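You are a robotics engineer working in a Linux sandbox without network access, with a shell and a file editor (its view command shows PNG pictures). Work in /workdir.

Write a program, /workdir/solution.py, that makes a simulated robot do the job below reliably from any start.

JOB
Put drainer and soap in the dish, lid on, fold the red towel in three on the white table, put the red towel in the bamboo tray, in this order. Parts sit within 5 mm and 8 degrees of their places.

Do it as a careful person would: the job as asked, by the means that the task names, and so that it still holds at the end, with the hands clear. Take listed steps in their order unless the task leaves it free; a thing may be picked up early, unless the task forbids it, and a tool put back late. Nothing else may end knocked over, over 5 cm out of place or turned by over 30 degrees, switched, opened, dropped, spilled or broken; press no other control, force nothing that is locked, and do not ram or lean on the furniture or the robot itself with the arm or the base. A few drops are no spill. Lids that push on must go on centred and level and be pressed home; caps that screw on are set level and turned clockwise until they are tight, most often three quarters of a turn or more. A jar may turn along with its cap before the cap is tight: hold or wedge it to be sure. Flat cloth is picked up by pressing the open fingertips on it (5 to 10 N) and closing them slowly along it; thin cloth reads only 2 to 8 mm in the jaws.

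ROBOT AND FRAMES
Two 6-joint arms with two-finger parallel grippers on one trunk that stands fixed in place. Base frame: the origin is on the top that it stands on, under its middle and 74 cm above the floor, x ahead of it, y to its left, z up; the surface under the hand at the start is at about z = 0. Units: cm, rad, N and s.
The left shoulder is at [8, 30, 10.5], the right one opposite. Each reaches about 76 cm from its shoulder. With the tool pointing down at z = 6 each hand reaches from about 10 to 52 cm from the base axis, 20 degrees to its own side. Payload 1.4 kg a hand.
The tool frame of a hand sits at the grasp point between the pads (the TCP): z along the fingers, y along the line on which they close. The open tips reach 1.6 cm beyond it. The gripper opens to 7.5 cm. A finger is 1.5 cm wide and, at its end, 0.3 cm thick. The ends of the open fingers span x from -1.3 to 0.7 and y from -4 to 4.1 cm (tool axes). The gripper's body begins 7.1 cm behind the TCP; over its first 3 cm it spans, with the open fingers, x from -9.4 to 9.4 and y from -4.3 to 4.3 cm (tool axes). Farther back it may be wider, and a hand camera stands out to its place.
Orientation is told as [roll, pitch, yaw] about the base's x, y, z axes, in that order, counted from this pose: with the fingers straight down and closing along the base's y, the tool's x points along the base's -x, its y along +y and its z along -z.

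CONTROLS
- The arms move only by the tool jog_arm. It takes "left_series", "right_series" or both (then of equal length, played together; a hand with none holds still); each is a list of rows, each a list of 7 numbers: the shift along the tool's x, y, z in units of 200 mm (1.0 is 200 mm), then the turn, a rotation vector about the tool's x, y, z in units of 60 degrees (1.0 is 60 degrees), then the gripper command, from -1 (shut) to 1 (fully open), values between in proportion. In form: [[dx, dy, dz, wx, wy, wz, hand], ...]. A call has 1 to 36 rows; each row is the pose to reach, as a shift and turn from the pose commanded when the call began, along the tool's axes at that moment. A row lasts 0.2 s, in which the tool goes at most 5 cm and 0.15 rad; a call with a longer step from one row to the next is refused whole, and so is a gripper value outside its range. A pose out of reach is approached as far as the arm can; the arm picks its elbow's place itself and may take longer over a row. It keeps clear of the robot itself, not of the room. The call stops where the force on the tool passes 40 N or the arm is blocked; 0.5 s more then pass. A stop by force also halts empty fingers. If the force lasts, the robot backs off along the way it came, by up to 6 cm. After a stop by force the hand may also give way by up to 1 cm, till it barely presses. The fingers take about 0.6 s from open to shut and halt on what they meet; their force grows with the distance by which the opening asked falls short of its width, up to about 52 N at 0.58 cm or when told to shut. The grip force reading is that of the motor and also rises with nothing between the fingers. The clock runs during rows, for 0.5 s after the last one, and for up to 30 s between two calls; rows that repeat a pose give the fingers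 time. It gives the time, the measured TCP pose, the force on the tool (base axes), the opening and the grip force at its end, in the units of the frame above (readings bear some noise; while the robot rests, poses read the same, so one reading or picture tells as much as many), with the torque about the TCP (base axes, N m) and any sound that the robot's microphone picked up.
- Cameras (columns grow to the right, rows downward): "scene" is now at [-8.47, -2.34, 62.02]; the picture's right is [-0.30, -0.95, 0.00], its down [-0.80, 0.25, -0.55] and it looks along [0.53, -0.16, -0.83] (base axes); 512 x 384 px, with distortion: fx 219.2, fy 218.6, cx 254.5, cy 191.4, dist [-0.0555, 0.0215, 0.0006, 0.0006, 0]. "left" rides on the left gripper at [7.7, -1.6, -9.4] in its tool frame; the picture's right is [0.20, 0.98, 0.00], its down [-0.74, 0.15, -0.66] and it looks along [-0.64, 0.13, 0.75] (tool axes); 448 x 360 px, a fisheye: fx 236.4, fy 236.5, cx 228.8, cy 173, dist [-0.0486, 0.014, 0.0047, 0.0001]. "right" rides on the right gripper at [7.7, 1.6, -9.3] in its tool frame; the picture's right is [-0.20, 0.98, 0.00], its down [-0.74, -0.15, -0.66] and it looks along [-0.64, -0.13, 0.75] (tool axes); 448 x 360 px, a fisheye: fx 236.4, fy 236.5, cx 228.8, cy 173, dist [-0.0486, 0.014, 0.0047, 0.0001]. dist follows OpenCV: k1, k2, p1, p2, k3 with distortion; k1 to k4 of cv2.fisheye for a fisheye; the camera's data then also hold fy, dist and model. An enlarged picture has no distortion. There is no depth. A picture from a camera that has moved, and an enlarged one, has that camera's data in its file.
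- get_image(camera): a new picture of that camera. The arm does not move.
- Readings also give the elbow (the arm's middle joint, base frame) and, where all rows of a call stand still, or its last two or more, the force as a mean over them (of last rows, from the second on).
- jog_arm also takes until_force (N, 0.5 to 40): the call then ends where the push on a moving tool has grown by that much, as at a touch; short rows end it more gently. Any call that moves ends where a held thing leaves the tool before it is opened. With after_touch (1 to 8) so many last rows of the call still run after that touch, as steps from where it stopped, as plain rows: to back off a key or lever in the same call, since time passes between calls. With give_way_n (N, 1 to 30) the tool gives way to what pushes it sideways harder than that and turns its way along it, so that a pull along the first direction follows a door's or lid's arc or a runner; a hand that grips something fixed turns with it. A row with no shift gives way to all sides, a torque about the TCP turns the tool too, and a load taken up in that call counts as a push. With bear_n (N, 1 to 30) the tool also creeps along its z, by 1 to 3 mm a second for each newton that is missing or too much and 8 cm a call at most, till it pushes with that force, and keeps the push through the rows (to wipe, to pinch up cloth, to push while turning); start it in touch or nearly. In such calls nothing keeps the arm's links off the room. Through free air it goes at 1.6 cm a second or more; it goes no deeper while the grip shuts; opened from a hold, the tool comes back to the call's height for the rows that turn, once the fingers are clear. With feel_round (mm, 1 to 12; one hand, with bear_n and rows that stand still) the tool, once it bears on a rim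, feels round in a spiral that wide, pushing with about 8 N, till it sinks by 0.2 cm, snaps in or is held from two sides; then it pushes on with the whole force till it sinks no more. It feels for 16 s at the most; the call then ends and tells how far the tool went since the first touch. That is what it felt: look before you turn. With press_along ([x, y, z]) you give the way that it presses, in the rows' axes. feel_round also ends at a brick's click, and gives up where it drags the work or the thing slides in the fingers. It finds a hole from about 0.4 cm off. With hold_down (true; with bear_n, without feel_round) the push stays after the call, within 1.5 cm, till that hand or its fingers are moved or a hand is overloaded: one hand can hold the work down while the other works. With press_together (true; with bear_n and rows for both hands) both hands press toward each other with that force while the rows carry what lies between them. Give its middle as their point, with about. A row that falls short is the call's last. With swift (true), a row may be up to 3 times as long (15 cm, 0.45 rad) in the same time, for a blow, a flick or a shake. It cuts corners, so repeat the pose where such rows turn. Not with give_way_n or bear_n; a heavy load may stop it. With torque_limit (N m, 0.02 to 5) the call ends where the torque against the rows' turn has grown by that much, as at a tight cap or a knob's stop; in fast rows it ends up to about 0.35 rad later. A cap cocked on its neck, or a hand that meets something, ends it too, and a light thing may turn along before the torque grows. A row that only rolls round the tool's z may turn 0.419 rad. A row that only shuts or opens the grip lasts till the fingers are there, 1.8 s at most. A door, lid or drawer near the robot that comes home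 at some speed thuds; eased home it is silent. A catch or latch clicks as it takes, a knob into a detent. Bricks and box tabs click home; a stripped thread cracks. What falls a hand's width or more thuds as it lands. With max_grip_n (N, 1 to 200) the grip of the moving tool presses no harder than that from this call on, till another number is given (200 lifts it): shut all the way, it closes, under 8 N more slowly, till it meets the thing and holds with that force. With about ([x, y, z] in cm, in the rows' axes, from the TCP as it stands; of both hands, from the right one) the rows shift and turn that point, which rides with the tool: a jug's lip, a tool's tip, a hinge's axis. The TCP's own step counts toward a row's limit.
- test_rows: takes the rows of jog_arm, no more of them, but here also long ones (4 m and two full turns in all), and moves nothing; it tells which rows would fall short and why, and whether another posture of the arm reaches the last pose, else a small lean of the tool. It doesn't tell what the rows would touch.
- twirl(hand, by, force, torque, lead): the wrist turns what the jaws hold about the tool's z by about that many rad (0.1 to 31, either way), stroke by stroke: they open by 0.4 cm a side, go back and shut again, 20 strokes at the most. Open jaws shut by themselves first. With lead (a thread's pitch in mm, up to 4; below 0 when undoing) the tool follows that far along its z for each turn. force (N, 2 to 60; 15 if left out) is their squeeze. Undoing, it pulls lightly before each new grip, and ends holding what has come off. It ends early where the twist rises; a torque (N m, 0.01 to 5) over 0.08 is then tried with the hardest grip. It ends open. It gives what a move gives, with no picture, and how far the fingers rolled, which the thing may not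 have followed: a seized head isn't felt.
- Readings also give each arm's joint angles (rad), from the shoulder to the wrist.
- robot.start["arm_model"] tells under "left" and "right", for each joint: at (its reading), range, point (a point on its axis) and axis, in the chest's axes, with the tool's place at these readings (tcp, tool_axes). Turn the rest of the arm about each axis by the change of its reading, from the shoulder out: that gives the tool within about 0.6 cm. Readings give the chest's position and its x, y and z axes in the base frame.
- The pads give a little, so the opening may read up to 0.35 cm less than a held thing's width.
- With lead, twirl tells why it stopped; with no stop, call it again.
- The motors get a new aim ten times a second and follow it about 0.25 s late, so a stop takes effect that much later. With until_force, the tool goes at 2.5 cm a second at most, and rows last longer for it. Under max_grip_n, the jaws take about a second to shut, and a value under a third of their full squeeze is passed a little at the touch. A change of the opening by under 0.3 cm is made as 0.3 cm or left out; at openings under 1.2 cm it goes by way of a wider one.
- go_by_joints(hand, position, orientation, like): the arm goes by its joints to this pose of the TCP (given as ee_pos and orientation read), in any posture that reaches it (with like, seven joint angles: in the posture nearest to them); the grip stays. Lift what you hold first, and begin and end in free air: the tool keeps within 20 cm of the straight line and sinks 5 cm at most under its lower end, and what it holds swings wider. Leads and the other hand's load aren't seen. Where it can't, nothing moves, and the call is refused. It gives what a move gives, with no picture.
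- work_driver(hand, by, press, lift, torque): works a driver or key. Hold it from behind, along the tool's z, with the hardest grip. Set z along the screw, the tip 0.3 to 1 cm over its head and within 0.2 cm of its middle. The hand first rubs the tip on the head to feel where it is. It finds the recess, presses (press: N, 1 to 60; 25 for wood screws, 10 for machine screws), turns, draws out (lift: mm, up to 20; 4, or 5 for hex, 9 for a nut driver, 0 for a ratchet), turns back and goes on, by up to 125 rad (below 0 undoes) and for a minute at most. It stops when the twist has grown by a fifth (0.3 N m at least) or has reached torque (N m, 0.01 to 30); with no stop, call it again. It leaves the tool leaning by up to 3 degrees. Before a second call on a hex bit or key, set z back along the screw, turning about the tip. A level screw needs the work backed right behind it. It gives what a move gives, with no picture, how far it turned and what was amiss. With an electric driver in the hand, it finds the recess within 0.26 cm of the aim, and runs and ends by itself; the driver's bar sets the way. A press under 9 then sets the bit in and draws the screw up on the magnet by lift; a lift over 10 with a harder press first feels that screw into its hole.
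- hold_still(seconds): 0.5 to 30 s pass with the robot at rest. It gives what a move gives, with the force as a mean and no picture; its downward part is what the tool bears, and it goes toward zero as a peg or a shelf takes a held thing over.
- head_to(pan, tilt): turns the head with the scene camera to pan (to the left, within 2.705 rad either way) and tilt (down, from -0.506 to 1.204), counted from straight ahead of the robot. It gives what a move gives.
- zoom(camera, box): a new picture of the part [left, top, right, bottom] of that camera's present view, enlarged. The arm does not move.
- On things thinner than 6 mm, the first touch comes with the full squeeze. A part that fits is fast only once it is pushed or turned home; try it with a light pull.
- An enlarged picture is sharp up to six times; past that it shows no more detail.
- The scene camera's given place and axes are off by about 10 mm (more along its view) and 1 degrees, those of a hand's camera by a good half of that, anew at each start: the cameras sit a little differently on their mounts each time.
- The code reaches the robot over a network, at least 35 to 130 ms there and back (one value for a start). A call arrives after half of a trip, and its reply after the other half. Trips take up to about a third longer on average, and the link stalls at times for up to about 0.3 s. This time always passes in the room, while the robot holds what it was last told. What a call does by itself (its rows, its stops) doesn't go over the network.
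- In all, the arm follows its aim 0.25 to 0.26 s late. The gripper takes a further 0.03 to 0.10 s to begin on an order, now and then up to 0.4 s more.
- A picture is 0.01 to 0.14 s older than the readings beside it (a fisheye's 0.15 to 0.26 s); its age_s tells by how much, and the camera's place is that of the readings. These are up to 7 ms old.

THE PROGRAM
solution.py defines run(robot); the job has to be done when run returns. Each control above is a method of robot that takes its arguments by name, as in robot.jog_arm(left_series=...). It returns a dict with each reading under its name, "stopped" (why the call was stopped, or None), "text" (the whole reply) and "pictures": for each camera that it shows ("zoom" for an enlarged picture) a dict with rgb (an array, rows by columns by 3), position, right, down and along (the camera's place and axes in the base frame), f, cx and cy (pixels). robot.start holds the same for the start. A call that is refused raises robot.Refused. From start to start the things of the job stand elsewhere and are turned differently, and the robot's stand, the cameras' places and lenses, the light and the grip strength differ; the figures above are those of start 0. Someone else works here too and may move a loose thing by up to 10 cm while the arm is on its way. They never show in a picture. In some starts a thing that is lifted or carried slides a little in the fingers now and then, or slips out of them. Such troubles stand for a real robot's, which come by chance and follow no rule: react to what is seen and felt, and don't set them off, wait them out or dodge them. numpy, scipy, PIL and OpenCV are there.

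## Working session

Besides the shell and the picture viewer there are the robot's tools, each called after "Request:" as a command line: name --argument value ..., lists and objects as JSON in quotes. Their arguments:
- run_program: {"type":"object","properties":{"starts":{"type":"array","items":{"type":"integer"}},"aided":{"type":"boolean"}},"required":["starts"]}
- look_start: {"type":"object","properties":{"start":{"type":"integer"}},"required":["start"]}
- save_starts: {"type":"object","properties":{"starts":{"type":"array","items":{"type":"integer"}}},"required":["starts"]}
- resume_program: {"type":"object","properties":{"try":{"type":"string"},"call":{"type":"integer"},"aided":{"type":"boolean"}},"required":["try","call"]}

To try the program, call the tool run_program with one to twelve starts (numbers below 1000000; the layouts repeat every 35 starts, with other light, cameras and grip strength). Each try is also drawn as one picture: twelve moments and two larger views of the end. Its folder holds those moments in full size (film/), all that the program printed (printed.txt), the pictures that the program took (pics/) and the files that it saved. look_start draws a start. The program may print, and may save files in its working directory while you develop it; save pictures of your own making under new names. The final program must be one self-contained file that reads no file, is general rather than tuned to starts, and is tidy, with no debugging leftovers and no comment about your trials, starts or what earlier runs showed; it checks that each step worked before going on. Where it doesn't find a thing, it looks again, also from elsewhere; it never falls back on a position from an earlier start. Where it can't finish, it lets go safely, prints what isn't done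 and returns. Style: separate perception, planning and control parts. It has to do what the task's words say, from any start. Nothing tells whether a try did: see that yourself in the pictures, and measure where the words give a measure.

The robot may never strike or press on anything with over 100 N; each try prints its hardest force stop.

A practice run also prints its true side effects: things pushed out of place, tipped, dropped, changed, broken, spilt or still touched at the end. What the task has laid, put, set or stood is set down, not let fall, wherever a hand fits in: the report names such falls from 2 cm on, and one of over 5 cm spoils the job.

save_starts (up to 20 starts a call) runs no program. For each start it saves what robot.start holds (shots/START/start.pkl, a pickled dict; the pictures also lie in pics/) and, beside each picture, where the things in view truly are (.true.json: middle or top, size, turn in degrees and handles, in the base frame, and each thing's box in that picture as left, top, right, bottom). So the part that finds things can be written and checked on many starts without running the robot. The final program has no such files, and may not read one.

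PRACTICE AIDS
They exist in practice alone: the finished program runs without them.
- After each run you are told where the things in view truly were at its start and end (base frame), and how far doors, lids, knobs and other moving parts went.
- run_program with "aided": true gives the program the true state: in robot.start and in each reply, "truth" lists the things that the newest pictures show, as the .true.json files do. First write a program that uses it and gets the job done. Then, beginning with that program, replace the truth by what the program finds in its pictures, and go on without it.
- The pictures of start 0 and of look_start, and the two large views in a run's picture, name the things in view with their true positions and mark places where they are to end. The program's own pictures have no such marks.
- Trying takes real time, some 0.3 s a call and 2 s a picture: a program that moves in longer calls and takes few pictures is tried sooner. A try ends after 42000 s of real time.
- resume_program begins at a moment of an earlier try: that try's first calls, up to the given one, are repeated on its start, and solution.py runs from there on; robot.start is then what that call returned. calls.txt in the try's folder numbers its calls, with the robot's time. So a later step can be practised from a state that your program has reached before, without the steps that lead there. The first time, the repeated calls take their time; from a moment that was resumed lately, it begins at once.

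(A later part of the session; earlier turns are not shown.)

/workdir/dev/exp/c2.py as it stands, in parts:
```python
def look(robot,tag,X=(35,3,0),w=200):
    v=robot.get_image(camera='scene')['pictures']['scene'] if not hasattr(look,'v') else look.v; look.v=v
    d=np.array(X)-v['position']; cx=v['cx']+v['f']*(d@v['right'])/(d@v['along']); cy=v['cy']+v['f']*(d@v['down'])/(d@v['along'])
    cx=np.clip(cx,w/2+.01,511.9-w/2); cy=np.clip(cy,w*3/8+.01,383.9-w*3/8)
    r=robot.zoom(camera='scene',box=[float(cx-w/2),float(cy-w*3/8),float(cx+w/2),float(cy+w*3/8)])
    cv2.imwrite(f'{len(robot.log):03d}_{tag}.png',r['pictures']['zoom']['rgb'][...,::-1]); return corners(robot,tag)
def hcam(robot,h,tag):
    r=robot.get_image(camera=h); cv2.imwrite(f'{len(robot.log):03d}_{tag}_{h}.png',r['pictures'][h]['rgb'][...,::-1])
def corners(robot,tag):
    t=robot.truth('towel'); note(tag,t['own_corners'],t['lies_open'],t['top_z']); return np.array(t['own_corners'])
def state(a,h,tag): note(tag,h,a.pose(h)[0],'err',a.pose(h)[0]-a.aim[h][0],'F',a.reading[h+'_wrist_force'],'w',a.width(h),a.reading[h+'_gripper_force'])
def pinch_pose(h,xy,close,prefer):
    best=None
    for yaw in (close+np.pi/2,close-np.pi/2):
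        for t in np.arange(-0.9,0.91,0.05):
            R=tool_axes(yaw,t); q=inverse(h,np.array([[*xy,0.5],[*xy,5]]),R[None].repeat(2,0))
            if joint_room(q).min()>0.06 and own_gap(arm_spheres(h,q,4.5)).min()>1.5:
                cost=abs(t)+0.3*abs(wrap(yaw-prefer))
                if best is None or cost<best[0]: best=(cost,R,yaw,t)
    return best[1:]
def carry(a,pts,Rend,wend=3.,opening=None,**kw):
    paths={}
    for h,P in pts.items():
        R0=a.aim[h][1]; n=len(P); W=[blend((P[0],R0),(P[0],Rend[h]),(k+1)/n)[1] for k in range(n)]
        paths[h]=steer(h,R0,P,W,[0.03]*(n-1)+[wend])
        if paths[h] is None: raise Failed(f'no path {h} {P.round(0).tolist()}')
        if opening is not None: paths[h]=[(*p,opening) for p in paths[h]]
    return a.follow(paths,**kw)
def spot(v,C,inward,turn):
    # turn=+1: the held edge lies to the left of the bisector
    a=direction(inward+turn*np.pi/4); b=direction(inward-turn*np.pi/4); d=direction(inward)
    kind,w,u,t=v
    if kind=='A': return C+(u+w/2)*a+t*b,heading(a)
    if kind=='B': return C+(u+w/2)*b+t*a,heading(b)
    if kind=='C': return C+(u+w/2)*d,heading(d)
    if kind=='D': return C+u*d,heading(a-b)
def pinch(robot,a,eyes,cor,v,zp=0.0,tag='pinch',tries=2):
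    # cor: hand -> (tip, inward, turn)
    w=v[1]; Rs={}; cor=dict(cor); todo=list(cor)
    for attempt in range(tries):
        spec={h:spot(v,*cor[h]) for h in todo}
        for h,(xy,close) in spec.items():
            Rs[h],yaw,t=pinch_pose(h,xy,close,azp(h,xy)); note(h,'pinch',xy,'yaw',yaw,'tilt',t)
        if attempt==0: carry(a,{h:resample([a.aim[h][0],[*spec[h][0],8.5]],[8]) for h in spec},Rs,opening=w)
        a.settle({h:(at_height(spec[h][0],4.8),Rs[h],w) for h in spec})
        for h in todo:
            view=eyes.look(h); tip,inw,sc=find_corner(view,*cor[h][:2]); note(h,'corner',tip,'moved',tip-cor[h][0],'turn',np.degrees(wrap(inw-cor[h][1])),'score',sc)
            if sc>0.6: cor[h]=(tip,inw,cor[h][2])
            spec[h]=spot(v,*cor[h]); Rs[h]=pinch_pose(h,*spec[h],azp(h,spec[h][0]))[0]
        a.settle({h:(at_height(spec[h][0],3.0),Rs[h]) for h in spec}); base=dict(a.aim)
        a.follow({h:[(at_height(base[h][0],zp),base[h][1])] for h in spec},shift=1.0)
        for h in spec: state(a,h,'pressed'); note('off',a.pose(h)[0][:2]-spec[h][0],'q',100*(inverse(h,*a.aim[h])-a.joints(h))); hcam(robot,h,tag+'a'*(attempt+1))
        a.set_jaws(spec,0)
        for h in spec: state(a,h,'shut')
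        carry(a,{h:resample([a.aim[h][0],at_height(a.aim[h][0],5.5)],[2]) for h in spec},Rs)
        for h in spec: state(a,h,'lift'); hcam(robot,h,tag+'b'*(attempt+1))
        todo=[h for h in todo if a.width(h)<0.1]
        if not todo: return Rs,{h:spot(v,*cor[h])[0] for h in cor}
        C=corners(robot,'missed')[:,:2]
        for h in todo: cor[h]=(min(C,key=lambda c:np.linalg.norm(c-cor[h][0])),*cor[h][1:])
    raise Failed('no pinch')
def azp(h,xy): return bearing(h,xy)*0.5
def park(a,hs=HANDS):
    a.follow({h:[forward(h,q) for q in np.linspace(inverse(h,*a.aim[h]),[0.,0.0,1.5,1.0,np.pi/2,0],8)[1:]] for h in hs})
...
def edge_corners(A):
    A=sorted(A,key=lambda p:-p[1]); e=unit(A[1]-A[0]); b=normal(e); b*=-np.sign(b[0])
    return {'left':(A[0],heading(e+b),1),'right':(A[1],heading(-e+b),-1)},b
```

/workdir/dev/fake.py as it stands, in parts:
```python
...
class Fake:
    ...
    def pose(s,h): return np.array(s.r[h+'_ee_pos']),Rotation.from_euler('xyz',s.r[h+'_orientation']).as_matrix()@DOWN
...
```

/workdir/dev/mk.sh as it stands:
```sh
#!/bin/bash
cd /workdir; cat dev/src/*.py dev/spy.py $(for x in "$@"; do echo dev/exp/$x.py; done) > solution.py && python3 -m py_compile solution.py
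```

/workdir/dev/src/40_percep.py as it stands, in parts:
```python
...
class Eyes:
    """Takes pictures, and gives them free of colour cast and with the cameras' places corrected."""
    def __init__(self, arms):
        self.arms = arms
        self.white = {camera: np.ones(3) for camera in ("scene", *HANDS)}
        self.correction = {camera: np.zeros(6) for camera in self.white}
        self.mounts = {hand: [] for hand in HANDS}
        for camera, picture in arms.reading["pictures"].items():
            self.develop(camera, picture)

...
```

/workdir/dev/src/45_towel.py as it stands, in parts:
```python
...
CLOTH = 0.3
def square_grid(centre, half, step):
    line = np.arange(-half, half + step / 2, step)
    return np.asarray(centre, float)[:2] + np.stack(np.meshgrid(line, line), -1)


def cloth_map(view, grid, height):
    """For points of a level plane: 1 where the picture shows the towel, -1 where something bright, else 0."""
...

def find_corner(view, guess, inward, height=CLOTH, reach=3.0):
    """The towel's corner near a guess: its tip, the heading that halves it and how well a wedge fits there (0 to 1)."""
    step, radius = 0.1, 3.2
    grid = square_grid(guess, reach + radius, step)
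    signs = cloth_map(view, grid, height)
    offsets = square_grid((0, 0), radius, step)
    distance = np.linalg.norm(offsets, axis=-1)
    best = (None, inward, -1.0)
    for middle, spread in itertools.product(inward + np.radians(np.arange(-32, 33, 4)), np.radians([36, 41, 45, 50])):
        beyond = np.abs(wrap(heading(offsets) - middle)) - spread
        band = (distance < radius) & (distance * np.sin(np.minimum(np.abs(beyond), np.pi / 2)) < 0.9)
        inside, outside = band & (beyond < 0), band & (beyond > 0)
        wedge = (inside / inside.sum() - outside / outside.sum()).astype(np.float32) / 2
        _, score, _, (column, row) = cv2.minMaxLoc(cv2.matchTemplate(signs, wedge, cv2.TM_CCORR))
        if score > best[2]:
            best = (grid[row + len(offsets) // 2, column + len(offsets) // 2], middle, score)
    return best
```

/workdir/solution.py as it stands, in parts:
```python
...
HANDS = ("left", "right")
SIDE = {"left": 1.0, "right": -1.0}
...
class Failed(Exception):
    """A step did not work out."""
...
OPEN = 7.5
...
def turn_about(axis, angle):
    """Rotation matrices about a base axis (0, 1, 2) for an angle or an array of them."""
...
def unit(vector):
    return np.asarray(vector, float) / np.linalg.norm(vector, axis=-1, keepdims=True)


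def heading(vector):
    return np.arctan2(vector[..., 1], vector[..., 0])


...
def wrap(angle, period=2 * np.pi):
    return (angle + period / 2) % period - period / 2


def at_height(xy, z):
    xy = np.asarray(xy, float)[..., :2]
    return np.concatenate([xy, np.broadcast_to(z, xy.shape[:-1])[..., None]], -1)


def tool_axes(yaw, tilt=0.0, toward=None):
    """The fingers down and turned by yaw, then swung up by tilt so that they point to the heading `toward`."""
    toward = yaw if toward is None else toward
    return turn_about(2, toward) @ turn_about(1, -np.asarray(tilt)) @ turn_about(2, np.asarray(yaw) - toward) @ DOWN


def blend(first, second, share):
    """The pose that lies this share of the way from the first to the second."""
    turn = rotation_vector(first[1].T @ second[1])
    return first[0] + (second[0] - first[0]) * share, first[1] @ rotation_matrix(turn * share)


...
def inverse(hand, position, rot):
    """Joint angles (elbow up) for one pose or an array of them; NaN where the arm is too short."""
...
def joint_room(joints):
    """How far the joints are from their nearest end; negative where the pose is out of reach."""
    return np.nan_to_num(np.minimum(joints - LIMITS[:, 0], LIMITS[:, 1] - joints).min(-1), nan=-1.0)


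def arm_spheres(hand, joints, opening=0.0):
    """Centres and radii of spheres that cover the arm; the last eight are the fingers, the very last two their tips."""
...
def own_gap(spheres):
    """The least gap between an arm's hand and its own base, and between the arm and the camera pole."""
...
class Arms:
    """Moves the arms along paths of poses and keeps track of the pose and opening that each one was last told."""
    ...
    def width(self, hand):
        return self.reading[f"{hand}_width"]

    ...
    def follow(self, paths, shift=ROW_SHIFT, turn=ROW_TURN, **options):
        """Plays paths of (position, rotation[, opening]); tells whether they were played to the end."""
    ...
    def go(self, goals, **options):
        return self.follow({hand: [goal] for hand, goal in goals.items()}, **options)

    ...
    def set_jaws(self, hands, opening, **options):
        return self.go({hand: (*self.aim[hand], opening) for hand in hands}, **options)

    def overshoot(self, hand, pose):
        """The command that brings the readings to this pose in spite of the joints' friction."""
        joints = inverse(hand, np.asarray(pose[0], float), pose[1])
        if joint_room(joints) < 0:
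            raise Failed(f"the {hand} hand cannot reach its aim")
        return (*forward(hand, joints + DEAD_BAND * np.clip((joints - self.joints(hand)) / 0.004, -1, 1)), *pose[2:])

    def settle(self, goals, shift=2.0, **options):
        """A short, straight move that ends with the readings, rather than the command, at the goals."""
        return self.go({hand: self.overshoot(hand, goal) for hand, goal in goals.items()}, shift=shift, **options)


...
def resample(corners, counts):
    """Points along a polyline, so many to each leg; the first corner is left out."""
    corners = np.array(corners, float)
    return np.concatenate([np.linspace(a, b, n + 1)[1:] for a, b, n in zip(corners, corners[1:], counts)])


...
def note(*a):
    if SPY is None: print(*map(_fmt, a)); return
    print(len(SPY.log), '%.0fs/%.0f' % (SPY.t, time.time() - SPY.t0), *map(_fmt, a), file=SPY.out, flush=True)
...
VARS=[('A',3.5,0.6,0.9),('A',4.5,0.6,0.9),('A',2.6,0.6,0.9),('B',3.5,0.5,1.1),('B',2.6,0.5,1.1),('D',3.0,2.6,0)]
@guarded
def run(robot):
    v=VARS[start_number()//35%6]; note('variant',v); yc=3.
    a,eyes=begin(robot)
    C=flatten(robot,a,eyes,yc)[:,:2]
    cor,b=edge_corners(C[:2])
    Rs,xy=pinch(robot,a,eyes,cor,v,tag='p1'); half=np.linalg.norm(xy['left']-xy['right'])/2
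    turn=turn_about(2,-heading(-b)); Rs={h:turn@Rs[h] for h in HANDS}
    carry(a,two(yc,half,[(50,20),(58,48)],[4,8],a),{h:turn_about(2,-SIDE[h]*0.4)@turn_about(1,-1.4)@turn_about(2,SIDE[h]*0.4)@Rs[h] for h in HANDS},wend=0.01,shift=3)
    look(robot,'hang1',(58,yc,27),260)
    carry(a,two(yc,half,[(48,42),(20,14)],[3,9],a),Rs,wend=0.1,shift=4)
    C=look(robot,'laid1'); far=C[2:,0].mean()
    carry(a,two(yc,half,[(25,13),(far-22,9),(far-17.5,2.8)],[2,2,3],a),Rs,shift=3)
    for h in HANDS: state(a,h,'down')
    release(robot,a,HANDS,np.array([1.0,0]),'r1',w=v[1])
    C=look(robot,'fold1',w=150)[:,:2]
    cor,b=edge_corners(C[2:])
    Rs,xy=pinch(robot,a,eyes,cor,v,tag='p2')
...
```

```bash
cd /workdir && sed -n '54,58p' runs/013_start22/calls.txt && python3 - <<'E'
s=open('dev/src/40_percep.py').read()
s=s.replace('arms.reading["pictures"].items()','arms.reading.get("pictures", {}).items()')
open('dev/src/40_percep.py','w').write(s)
s=open('dev/src/45_towel.py').read()
i=s.index("def find_corner")
s=s[:i]+'''def find_corner(view, guess, inward, height=CLOTH, reach=3.0):
    """The towel's corner near a guess: its tip, the heading that halves it and how well a wedge fits there (0 to 1)."""
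    radius = 3.2

    def best_wedge(centre, reach, step, middles, spreads):
        grid, offsets = square_grid(centre, reach + radius, step), square_grid((0, 0), radius, step)
        signs, distance = cloth_map(view, grid, height), np.linalg.norm(offsets, axis=-1)
        fits = []
        for middle, spread in itertools.product(middles, spreads):
            beyond = np.abs(wrap(heading(offsets) - middle)) - spread
            band = (distance < radius) & (distance * np.sin(np.minimum(np.abs(beyond), np.pi / 2)) < 0.9)
            inside, outside = band & (beyond < 0), band & (beyond > 0)
            wedge = (inside / inside.sum() - outside / outside.sum()).astype(np.float32) / 2
            _, score, _, (column, row) = cv2.minMaxLoc(cv2.matchTemplate(signs, wedge, cv2.TM_CCORR))
            fits.append((grid[row + len(offsets) // 2, column + len(offsets) // 2], middle, score))
        return max(fits, key=lambda fit: fit[2])

    tip, middle, _ = best_wedge(guess, reach, 0.2, inward + np.radians(np.arange(-36, 37, 9)), np.radians([38, 45]))
    return best_wedge(tip, 0.6, 0.1, middle + np.radians([-6, -3, 0, 3, 6]), np.radians([36, 41, 45, 50]))


'''
open('dev/src/45_towel.py','w').write(s)
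s=open('dev/exp/c2.py').read()
i=s.index("def pinch_pose("); j=s.index("def carry(")
s=s[:i]+'''TIPO=np.array([0.1,0,1.6])
def tcp(tip,R): return np.asarray(tip,float)-R@TIPO
def tip_of(pose): return pose[0]+pose[1]@TIPO
def pinch_pose(h,xy,close,prefer):
    best=None
    for yaw in (close+np.pi/2,close-np.pi/2):
        for t in np.arange(-0.9,0.91,0.05):
            R=tool_axes(yaw,t); q=inverse(h,tcp([[*xy,-1.7],[*xy,4]],R),R[None].repeat(2,0))
            if joint_room(q).min()>0.06 and own_gap(arm_spheres(h,q,4.5)).min()>1.5:
                cost=abs(t)+0.3*abs(wrap(yaw-prefer))
                if best is None or cost<best[0]: best=(cost,R,yaw,t)
    return best[1:]
'''+s[j:]
i=s.index("def pinch(robot"); j=s.index("def azp(")
s=s[:i]+'''def pinch(robot,a,eyes,cor,v,depth=1.9,tag='pinch',tries=3,exact=True):
    w=v[1]; Rs={}; cor=dict(cor); todo=list(cor)
    for attempt in range(tries):
        spec={h:spot(v,*cor[h]) for h in todo}
        for h,(xy,close) in spec.items():
            Rs[h],yaw,t=pinch_pose(h,xy,close,azp(h,xy)); note(h,'pinch',xy,'yaw',yaw,'tilt',t)
        if attempt==0: carry(a,{h:resample([a.aim[h][0],tcp([*spec[h][0],7],Rs[h])],[8]) for h in spec},Rs,opening=w)
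        if exact:
            a.settle({h:(tcp([*spec[h][0],2.5],Rs[h]),Rs[h],w) for h in spec})
            for h in todo:
                tip,inw,sc=find_corner(eyes.look(h),*cor[h][:2])
                if sc>0.75: cor[h]=(tip,inw,cor[h][2])
                spec[h]=spot(v,*cor[h]); Rs[h]=pinch_pose(h,*spec[h],azp(h,spec[h][0]))[0]
        goal={h:spec[h][0].copy() for h in todo}; redo=list(todo)
        for k in range(3):
            a.follow({h:[(*a.overshoot(h,(tcp([*goal[h],z],Rs[h]),Rs[h]))[:2],w) for z in (1.5,1.5)]+[(a.overshoot(h,(tcp([*goal[h],1.5],Rs[h]),Rs[h]))[0]-[0,0,1.2+depth],Rs[h],w)] for h in redo},shift=1.2) if k==0 else a.follow({h:[(a.aim[h][0]+[0,0,depth+2.0],Rs[h]),(a.aim[h][0]+[*err[h],depth+2.0],Rs[h]),(a.aim[h][0]+[*err[h],0],Rs[h])] for h in redo},shift=1.5)
            if not exact: break
            err={}
            for h in redo:
                t=tip_of(a.pose(h)); view=eyes.look(h); tip,inw,sc=find_corner(view,*cor[h][:2],height=t[2],reach=1.6); err[h]=spot(v,tip,inw,cor[h][2])[0]-t[:2]
                note(h,'pressed z',t[2],'Fz',a.reading[h+'_wrist_force'][2],'err',err[h],'sc',sc)
                if sc<0.6: err[h]*=0
                else: cor[h]=(tip,inw,cor[h][2])
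            redo=[h for h in redo if np.linalg.norm(err[h])>0.4]
            if not redo: break
        for h in todo: hcam(robot,h,tag+'a'*(attempt+1))
        a.set_jaws(spec,0); ws={h:a.width(h) for h in spec}
        carry(a,{h:resample([a.aim[h][0],a.aim[h][0]+[0,0,depth+3.2]],[2]) for h in spec},Rs)
        for h in spec: note(h,'shut',ws[h],'lift',a.width(h),a.reading[h+'_gripper_force']); hcam(robot,h,tag+'b'*(attempt+1))
        todo=[h for h in todo if a.width(h)<0.15]
        if not todo: return Rs,{h:spot(v,*cor[h])[0] for h in cor}
        C=corners(robot,'missed')[:,:2]
        for h in todo: cor[h]=(min(C,key=lambda c:np.linalg.norm(c-cor[h][0])),*cor[h][1:])
    raise Failed('no pinch')
'''+s[j:]
s+='''def resumed(robot):
    a=Arms(robot); eyes=Eyes(a); a.set_jaws(HANDS,OPEN)
    for h in HANDS: eyes.look(h); note(h,eyes.mounts[h])
    return a,eyes
def let_go(robot,a,out,mode,w,tag):
    # out: hand -> outward unit vector
    R={h:a.aim[h][1] for h in out}; P={h:a.aim[h][0] for h in out}
    def at(h,d,z): return (tcp(at_height(tip_of(a.aim[h])[:2]+out[h]*d,z),R[h]),R[h])
    if mode=='press':
        a.go({h:at(h,0,-0.3) for h in out},shift=1.0); a.follow({h:[(*a.aim[h],w+0.6)] for h in out})
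        a.follow({h:[at(h,0,3),at(h,0,8)] for h in out},shift=2.5)
    elif mode=='sweep':
        a.go({h:at(h,0,0.9) for h in out},shift=1.0); a.follow({h:[(*a.aim[h],1.6)] for h in out})
        for h in out: state(a,h,'open'); hcam(robot,h,tag)
        a.follow({h:[at(h,4,1.1),at(h,5,4),at(h,5,8)] for h in out},shift=1.2)
    else:
        a.set_jaws(out,w); a.follow({h:[at(h,1,4),at(h,1,8)] for h in out},shift=2.5)
    for h in out: hcam(robot,h,tag)
    park(a,list(out))
'''
open('dev/exp/c2.py','w').write(s)
open('dev/exp/e7.py','w').write('''@guarded
def run(robot):
    v,mode,tilt=VAR; note('variant',VAR)
    a,eyes=resumed(robot)
    C=look(robot,'fold1',X=(42,2,0),w=150)[:,:2]
    cor,b=edge_corners(C[2:])
    Rs,xy=pinch(robot,a,eyes,cor,v,tag='p2')
    P={}; Re={h:turn_about(1,-tilt)@tool_axes(heading(-Rs[h][:,0]*[1,1,0]-0*Rs[h][:,1]) if 0 else heading(Rs[h][:,1])-np.pi/2) for h in HANDS}
    for h in HANDS:
        ln=15.5-(xy[h]-np.mean(C[2:],0))@b; ctr=xy[h]+b*ln
        P[h]=np.array([tcp([*(ctr-b*ln*np.cos(t)),2.0+ln*0.75*np.sin(t)],blend((b,Rs[h]),(b,Re[h]),t/np.pi)[1]) for t in np.linspace(0.6,np.pi,10)])
    carry(a,P,Re,shift=3)
    for h in HANDS: hcam(robot,h,'d2')
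    e=unit(xy['left']-xy['right'])
    let_go(robot,a,{h:unit(b+SIDE[h]*e*(1 if v[0]=='C' else 0.4)) for h in HANDS},mode,v[1],'r2')
    C=look(robot,'fold2',X=(35,2,0),w=120)[:,:2]
''')
E
cat > dev/var.sh <<'E'
#!/bin/bash
# var.sh "python expr" exp... : builds solution.py with VAR=expr
v="$1"; shift; /workdir/dev/mk.sh "$@"; echo "VAR=$v" >> /workdir/solution.py
E
chmod +x dev/var.sh; dev/var.sh "(('C',3.2,1.2,0),'sweep',0.0)" c2 e7; python3 dev/fake.py 22 "
def look(robot,tag,*a,**k):
    return np.array([[52,-12,.3],[52,18,.3],[56.8,16.3,.3],[56.8,-13.5,.3]]) if tag!='start' else None
G['look']=look" | cut -c1-170 | tail
```

```text
54 72.8 s get_image
55 74.0 s jog_arm
56 76.0 s jog_arm
57 76.0 s zoom
58 78.3 s jog_arm
3 1s/0 right [[-0.43,-0.11,-0.17,0.0,-0.0,-0.0],[-0.44,-0.11,-0.19,0.0,-0.0,-0.0]]
3 1s/0 left pinch [54.82,14.32] yaw -0.79 tilt 0.30
3 1s/0 right pinch [54.82,-11.52] yaw 0.79 tilt 0.35
9 6s/0 left pressed z -1.21 Fz -0.30 err [-2.91,-0.15] sc 0.15
10 6s/1 right pressed z -1.20 Fz 0.40 err [-2.09,-2.09] sc 0.06
14 7s/1 left shut 0.40 lift 0.40 0.10
15 7s/1 right shut 0.40 lift 0.40 0.00
21 13s/1 open left [27.85,14.25,2.5] err [-0.0,-0.0,-0.0] F [-0.30,-0.30,-0.30] w 1.60 0.10
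22 13s/1 open right [27.85,-11.45,2.5] err [0.0,-0.0,-0.0] F [0.50,0.20,0.40] w 1.60 0.00
```

```bash
cd /workdir && wc -l dev/src/*.py dev/exp/*.py dev/*.py && cat dev/src/10_head.py dev/src/20_geom.py dev/src/30_control.py
```

```text
   23 dev/src/10_head.py
  166 dev/src/20_geom.py
  106 dev/src/30_control.py
  177 dev/src/40_percep.py
   43 dev/src/45_towel.py
   44 dev/src/50_plan.py
  118 dev/exp/c2.py
   58 dev/exp/cl.py
   22 dev/exp/e1.py
   40 dev/exp/e2.py
   13 dev/exp/e3.py
    9 dev/exp/e4.py
   18 dev/exp/e5.py
   27 dev/exp/e6.py
   16 dev/exp/e7.py
   37 dev/fake.py
  134 dev/k0.py
   18 dev/lib.py
    8 dev/sheet.py
   38 dev/spy.py
   12 dev/t1.py
   13 dev/t2.py
   35 dev/t3.py
   15 dev/tile.py
 1190 total
"""Assemble the soap dish, fold the towel in three and lay it in the tray.

Lengths are in cm and angles in rad, in the robot's base frame. A pose is a pair (position, rotation matrix).
The file has five parts: geometry, control, perception, planning and the job itself.
"""
import itertools
from dataclasses import dataclass, field, replace

import cv2
import numpy as np
from scipy import ndimage
from scipy.optimize import least_squares
from scipy.spatial.transform import Rotation

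HANDS = ("left", "right")
SIDE = {"left": 1.0, "right": -1.0}
UP = np.array([0.0, 0.0, 1.0])


class Failed(Exception):
    """A step did not work out."""


# ======================================================================================================================
# Geometry and the model of the arms
# ======================================================================================================================

DOWN = np.diag([-1.0, 1.0, -1.0])
OPEN = 7.5
TIP = 1.6
SHOULDER_HEIGHT, SHOULDER_OUT = 10.48, 2.0
UPPER_ARM, FOREARM, WRIST, ELBOW_BEND = 26.4, 25.23, 7.4, 0.2403
WRIST_TO_TCP = np.array([4.41, 0.0, 16.63])
LIMITS = np.array([[-2.58, 3.02], [-1.536, 2.059], [0.5, 3.054], [-1.536, 1.536], [0.035, 3.107], [-2.059, 2.059]])
DEAD_BAND = np.array([0.006, 0.013, 0.010, 0.011, 0.002, 0.006])
PARKED = np.array([0.0, -0.5, 1.55, 0.9, np.pi / 2, 0.0])
POLE_RADIUS = 2.2

# Spheres that cover an arm: link (0 base, 1 upper arm, 2 forearm, 3 wrist, 4 tool), place in its frame, radius.
ARM_SPHERES = np.array([
    [0, 0, 0, 2, 6], [0, 0, 0, 6, 5.9], [0, 1.9, 0, 9.1, 5.9], [0, 0, 7, 0, 3], [0, 1.3, -7.7, 1.1, 4.7],
    [1, 0, 0, 5.5, 4.8], [1, 0, 0, 14, 3.6], [1, 0, 0, 21, 4.4], [1, 0, 0, 26.4, 5],
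    [2, -3, -1.5, 6, 4.3], [2, -2.1, 0.5, 12, 3], [2, -2, 0.5, 17, 2.8], [2, -1.8, 0.5, 22, 2.6],
    [3, -0.6, -1, -0.4, 3.5], [3, -0.6, -1, 5.6, 3], [3, -7.4, 0, 7.2, 3.1],
    [4, -4.4, 0, -14.3, 3.2], [4, -4.4, 0, -10, 3.2], [4, -8.4, 4, -8.5, 2], [4, -8.4, -4, -8.5, 2],
    [4, -0.8, 3.3, -8.3, 1.9], [4, -0.8, -3.3, -8.3, 1.9], [4, 3.5, -0.8, -10.5, 1.3], [4, 7.9, -1.7, -10.5, 2.2]])
LINK = ARM_SPHERES[:, 0].astype(int)
RADII = ARM_SPHERES[:, 4]
OWN_BODY = np.flatnonzero((LINK == 0) | ((LINK == 1) & (ARM_SPHERES[:, 3] < 18)))
OWN_HAND = np.flatnonzero(LINK >= 3)


def turn_about(axis, angle):
    """Rotation matrices about a base axis (0, 1, 2) for an angle or an array of them."""
    angle = np.asarray(angle, float)
    first, second = (axis + 1) % 3, (axis + 2) % 3
    out = np.zeros(angle.shape + (3, 3))
    out[..., axis, axis] = 1.0
    out[..., first, first] = out[..., second, second] = np.cos(angle)
    out[..., second, first] = np.sin(angle)
    out[..., first, second] = -np.sin(angle)
    return out


def rotation_vector(rot):
    return Rotation.from_matrix(rot).as_rotvec()


def rotation_matrix(vector):
    return Rotation.from_rotvec(vector).as_matrix()


def unit(vector):
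    return np.asarray(vector, float) / np.linalg.norm(vector, axis=-1, keepdims=True)


def heading(vector):
    return np.arctan2(vector[..., 1], vector[..., 0])


def direction(angle):
    return np.stack([np.cos(angle), np.sin(angle)], -1)


def normal(vector):
    """A plane vector turned left by a right angle."""
    return np.stack([-vector[..., 1], vector[..., 0]], -1)


def wrap(angle, period=2 * np.pi):
    return (angle + period / 2) % period - period / 2


def at_height(xy, z):
    xy = np.asarray(xy, float)[..., :2]
    return np.concatenate([xy, np.broadcast_to(z, xy.shape[:-1])[..., None]], -1)


def tool_axes(yaw, tilt=0.0, toward=None):
    """The fingers down and turned by yaw, then swung up by tilt so that they point to the heading `toward`."""
    toward = yaw if toward is None else toward
    return turn_about(2, toward) @ turn_about(1, -np.asarray(tilt)) @ turn_about(2, np.asarray(yaw) - toward) @ DOWN


def blend(first, second, share):
    """The pose that lies this share of the way from the first to the second."""
    turn = rotation_vector(first[1].T @ second[1])
    return first[0] + (second[0] - first[0]) * share, first[1] @ rotation_matrix(turn * share)


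def arm_base(hand):
    return np.array([6.0, 30.0 * SIDE[hand], 0.0])


def bearing(hand, point):
    return heading(np.asarray(point, float)[..., :2] - arm_base(hand)[:2])


def link_frames(hand, joints):
    """Origins and axes of the five links, the tool last, for one set of joint angles or an array of them."""
    q = np.moveaxis(np.asarray(joints, float), -1, 0)
    base = turn_about(2, -SIDE[hand] * q[0])
    upper = base @ turn_about(1, q[1])
    fore = base @ turn_about(1, q[1] + q[2] - ELBOW_BEND)
    wrist = base @ turn_about(1, q[1] + q[2] + q[3])
    tool = wrist @ turn_about(0, -SIDE[hand] * (q[4] - np.pi / 2)) @ turn_about(2, -SIDE[hand] * q[5])
    shoulder = arm_base(hand) + SHOULDER_HEIGHT * UP + SHOULDER_OUT * base[..., 0]
    elbow = shoulder + UPPER_ARM * upper[..., 2]
    hinge = elbow + FOREARM * fore[..., 2]
    tcp = hinge + WRIST * wrist[..., 2] + tool @ WRIST_TO_TCP
    origins = np.stack([np.broadcast_to(arm_base(hand), tcp.shape), shoulder, elbow, hinge, tcp], -2)
    return origins, np.stack([base, upper, fore, wrist, tool], -3)


def forward(hand, joints):
    origins, axes = link_frames(hand, joints)
    return origins[..., 4, :], axes[..., 4, :, :]


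def inverse(hand, position, rot):
    """Joint angles (elbow up) for one pose or an array of them; NaN where the arm is too short."""
    wrist = position - rot @ WRIST_TO_TCP - arm_base(hand) - SHOULDER_HEIGHT * UP
    azimuth = heading(wrist)
    local = turn_about(2, -azimuth) @ rot
    pitch = np.arctan2(local[..., 0, 2], local[..., 2, 2]) % (2 * np.pi)
    sideways = -np.arcsin(np.clip(local[..., 1, 2], -1, 1))
    roll = np.arctan2(local[..., 1, 0], local[..., 1, 1])
    out = np.hypot(wrist[..., 0], wrist[..., 1]) - SHOULDER_OUT - WRIST * np.sin(pitch)
    up = wrist[..., 2] - WRIST * np.cos(pitch)
    cosine = (out ** 2 + up ** 2 - UPPER_ARM ** 2 - FOREARM ** 2) / (2 * UPPER_ARM * FOREARM)
    cosine = np.where(np.abs(cosine) <= 1, cosine, np.nan)
    elbow = np.arccos(cosine)
    shoulder = np.arctan2(out, up) - np.arctan2(FOREARM * np.sin(elbow), UPPER_ARM + FOREARM * cosine)
    return np.stack([-SIDE[hand] * azimuth, shoulder, elbow + ELBOW_BEND, pitch - shoulder - elbow - ELBOW_BEND,
                     np.pi / 2 - SIDE[hand] * sideways, -SIDE[hand] * roll], -1)


def joint_room(joints):
    """How far the joints are from their nearest end; negative where the pose is out of reach."""
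    return np.nan_to_num(np.minimum(joints - LIMITS[:, 0], LIMITS[:, 1] - joints).min(-1), nan=-1.0)


def arm_spheres(hand, joints, opening=0.0):
    """Centres and radii of spheres that cover the arm; the last eight are the fingers, the very last two their tips."""
    origins, axes = link_frames(hand, np.nan_to_num(joints))
    half = opening / 2
    fingers = np.array([[x, side * (half + y), z, radius] for x, y, z, radius in
                        ((-2.6, 1.0, -5.5, 1.7), (-1.5, 0.7, -3.0, 1.3), (-0.7, 0.4, -0.8, 1.0), (-0.3, 0.1, 0.9, 0.7))
                        for side in (-1, 1)])
    places = np.vstack([ARM_SPHERES[:, 1:4] * [1, SIDE[hand], 1], fingers[:, :3]])
    links = np.append(LINK, [4] * len(fingers))
    centres = origins[..., links, :] + np.einsum("...kab,kb->...ka", axes[..., links, :, :], places)
    return centres, np.append(RADII, fingers[:, 3])


def sphere_gap(first, second):
    distance = np.linalg.norm(first[0][..., :, None, :] - second[0][..., None, :, :], axis=-1)
    return (distance - first[1][:, None] - second[1]).min((-1, -2))


def own_gap(spheres):
    """The least gap between an arm's hand and its own base, and between the arm and the camera pole."""
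    centres, radii = spheres
    hand = np.append(OWN_HAND, np.arange(len(RADII), len(radii)))
    to_base = sphere_gap((centres[..., hand, :], radii[hand]), (centres[..., OWN_BODY, :], radii[OWN_BODY]))
    pole = np.where(centres[..., 2] - radii < 4, 5.0, POLE_RADIUS)
    return np.minimum(to_base, (np.hypot(centres[..., 0], centres[..., 1]) - radii - pole).min(-1))


# ======================================================================================================================
# Control
# ======================================================================================================================

class Arms:
    """Moves the arms along paths of poses and keeps track of the pose and opening that each one was last told."""

    ROWS, ROW_SHIFT, ROW_TURN = 36, 4.9, 0.147

    def __init__(self, robot):
        self.robot = robot
        self.reading = robot.start
        self.aim = {hand: self.pose(hand) for hand in HANDS}
        self.opening = {hand: OPEN if self.width(hand) > 1 else 0.0 for hand in HANDS}

    def pose(self, hand):
        turned = Rotation.from_euler("xyz", self.reading[f"{hand}_orientation"]).as_matrix()
        return np.array(self.reading[f"{hand}_ee_pos"], float), turned @ DOWN

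    def joints(self, hand):
        return np.delete(self.reading[f"{hand}_joint angles"], 2)

    def width(self, hand):
        return self.reading[f"{hand}_width"]

    def call(self, control, **arguments):
        reply = getattr(self.robot, control)(**arguments)
        if "left_ee_pos" in reply:
            self.reading = reply
        return reply

    def steps(self, paths, shift, turn):
        """Cuts paths of equal length into rows that both hands can play together."""
        rows = {hand: [] for hand in paths}
        last = {hand: (*self.aim[hand], self.opening[hand]) for hand in paths}
        for points in zip(*paths.values()):
            goals = {hand: (np.asarray(p[0], float), p[1], p[2] if len(p) > 2 else last[hand][2])
                     for hand, p in zip(paths, points)}
            count = max(max(np.linalg.norm(goal[0] - last[hand][0]) / shift,
                            np.linalg.norm(rotation_vector(last[hand][1].T @ goal[1])) / turn, 1)
                        for hand, goal in goals.items())
            count = int(np.ceil(count))
            for hand, goal in goals.items():
                rows[hand] += [(*blend(last[hand], goal, (k + 1) / count), goal[2]) for k in range(count)]
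            last = goals
        return rows

    def follow(self, paths, shift=ROW_SHIFT, turn=ROW_TURN, **options):
        """Plays paths of (position, rotation[, opening]); tells whether they were played to the end."""
        rows = self.steps(paths, shift, turn)
        for first in range(0, len(next(iter(rows.values()))), self.ROWS):
            chunk = {hand: series[first:first + self.ROWS] for hand, series in rows.items()}
            before = {hand: self.joints(hand) for hand in chunk}
            series = {f"{hand}_series": [self.encode(hand, *row) for row in chunk[hand]] for hand in chunk}
            reply = self.call("jog_arm", **series, **options)
            cut_short = bool(reply["stopped"]) or "out of reach" in reply["text"]
            for hand in chunk:
                if not cut_short:
                    self.aim[hand], self.opening[hand] = chunk[hand][-1][:2], chunk[hand][-1][2]
                elif "on the row's line" in (reply["stopped"] or ""):
                    self.rest_on_path(hand, [(*self.aim[hand], self.opening[hand])] + chunk[hand])
                else:
                    self.opening[hand] = chunk[hand][0][2]
                    self.resync(hand, before[hand])
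            if cut_short:
                return False
        return True

    def encode(self, hand, position, rot, opening):
        start, axes = self.aim[hand]
        row = [*(axes.T @ (position - start) / 20), *(rotation_vector(axes.T @ rot) / (np.pi / 3)),
               np.clip(2 * opening / OPEN - 1, -1, 1)]
        return [float(value) for value in row]

    def rest_on_path(self, hand, rows):
        """After a touch the command lies on the path, as far along as the tool got."""
        points = [(*blend(a, b, share), b[2]) for a, b in zip(rows, rows[1:]) for share in np.linspace(0, 1, 8)]
        nearest = min(points, key=lambda point: np.linalg.norm(point[0] - self.pose(hand)[0]))
        self.aim[hand], self.opening[hand] = nearest[:2], nearest[2]

    def resync(self, hand, earlier_joints):
        """Works out the command from the readings: a joint trails it by its friction, the way that it last moved."""
        joints = self.joints(hand)
        self.aim[hand] = forward(hand, joints + DEAD_BAND * np.clip((joints - earlier_joints) / 0.01, -1, 1))

    def go(self, goals, **options):
        return self.follow({hand: [goal] for hand, goal in goals.items()}, **options)

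    def shift(self, hand, by, **options):
        return self.go({hand: (self.aim[hand][0] + by, self.aim[hand][1])}, **options)

    def set_jaws(self, hands, opening, **options):
        return self.go({hand: (*self.aim[hand], opening) for hand in hands}, **options)

    def overshoot(self, hand, pose):
        """The command that brings the readings to this pose in spite of the joints' friction."""
        joints = inverse(hand, np.asarray(pose[0], float), pose[1])
        if joint_room(joints) < 0:
            raise Failed(f"the {hand} hand cannot reach its aim")
        return (*forward(hand, joints + DEAD_BAND * np.clip((joints - self.joints(hand)) / 0.004, -1, 1)), *pose[2:])

    def settle(self, goals, shift=2.0, **options):
        """A short, straight move that ends with the readings, rather than the command, at the goals."""
        return self.go({hand: self.overshoot(hand, goal) for hand, goal in goals.items()}, shift=shift, **options)
```

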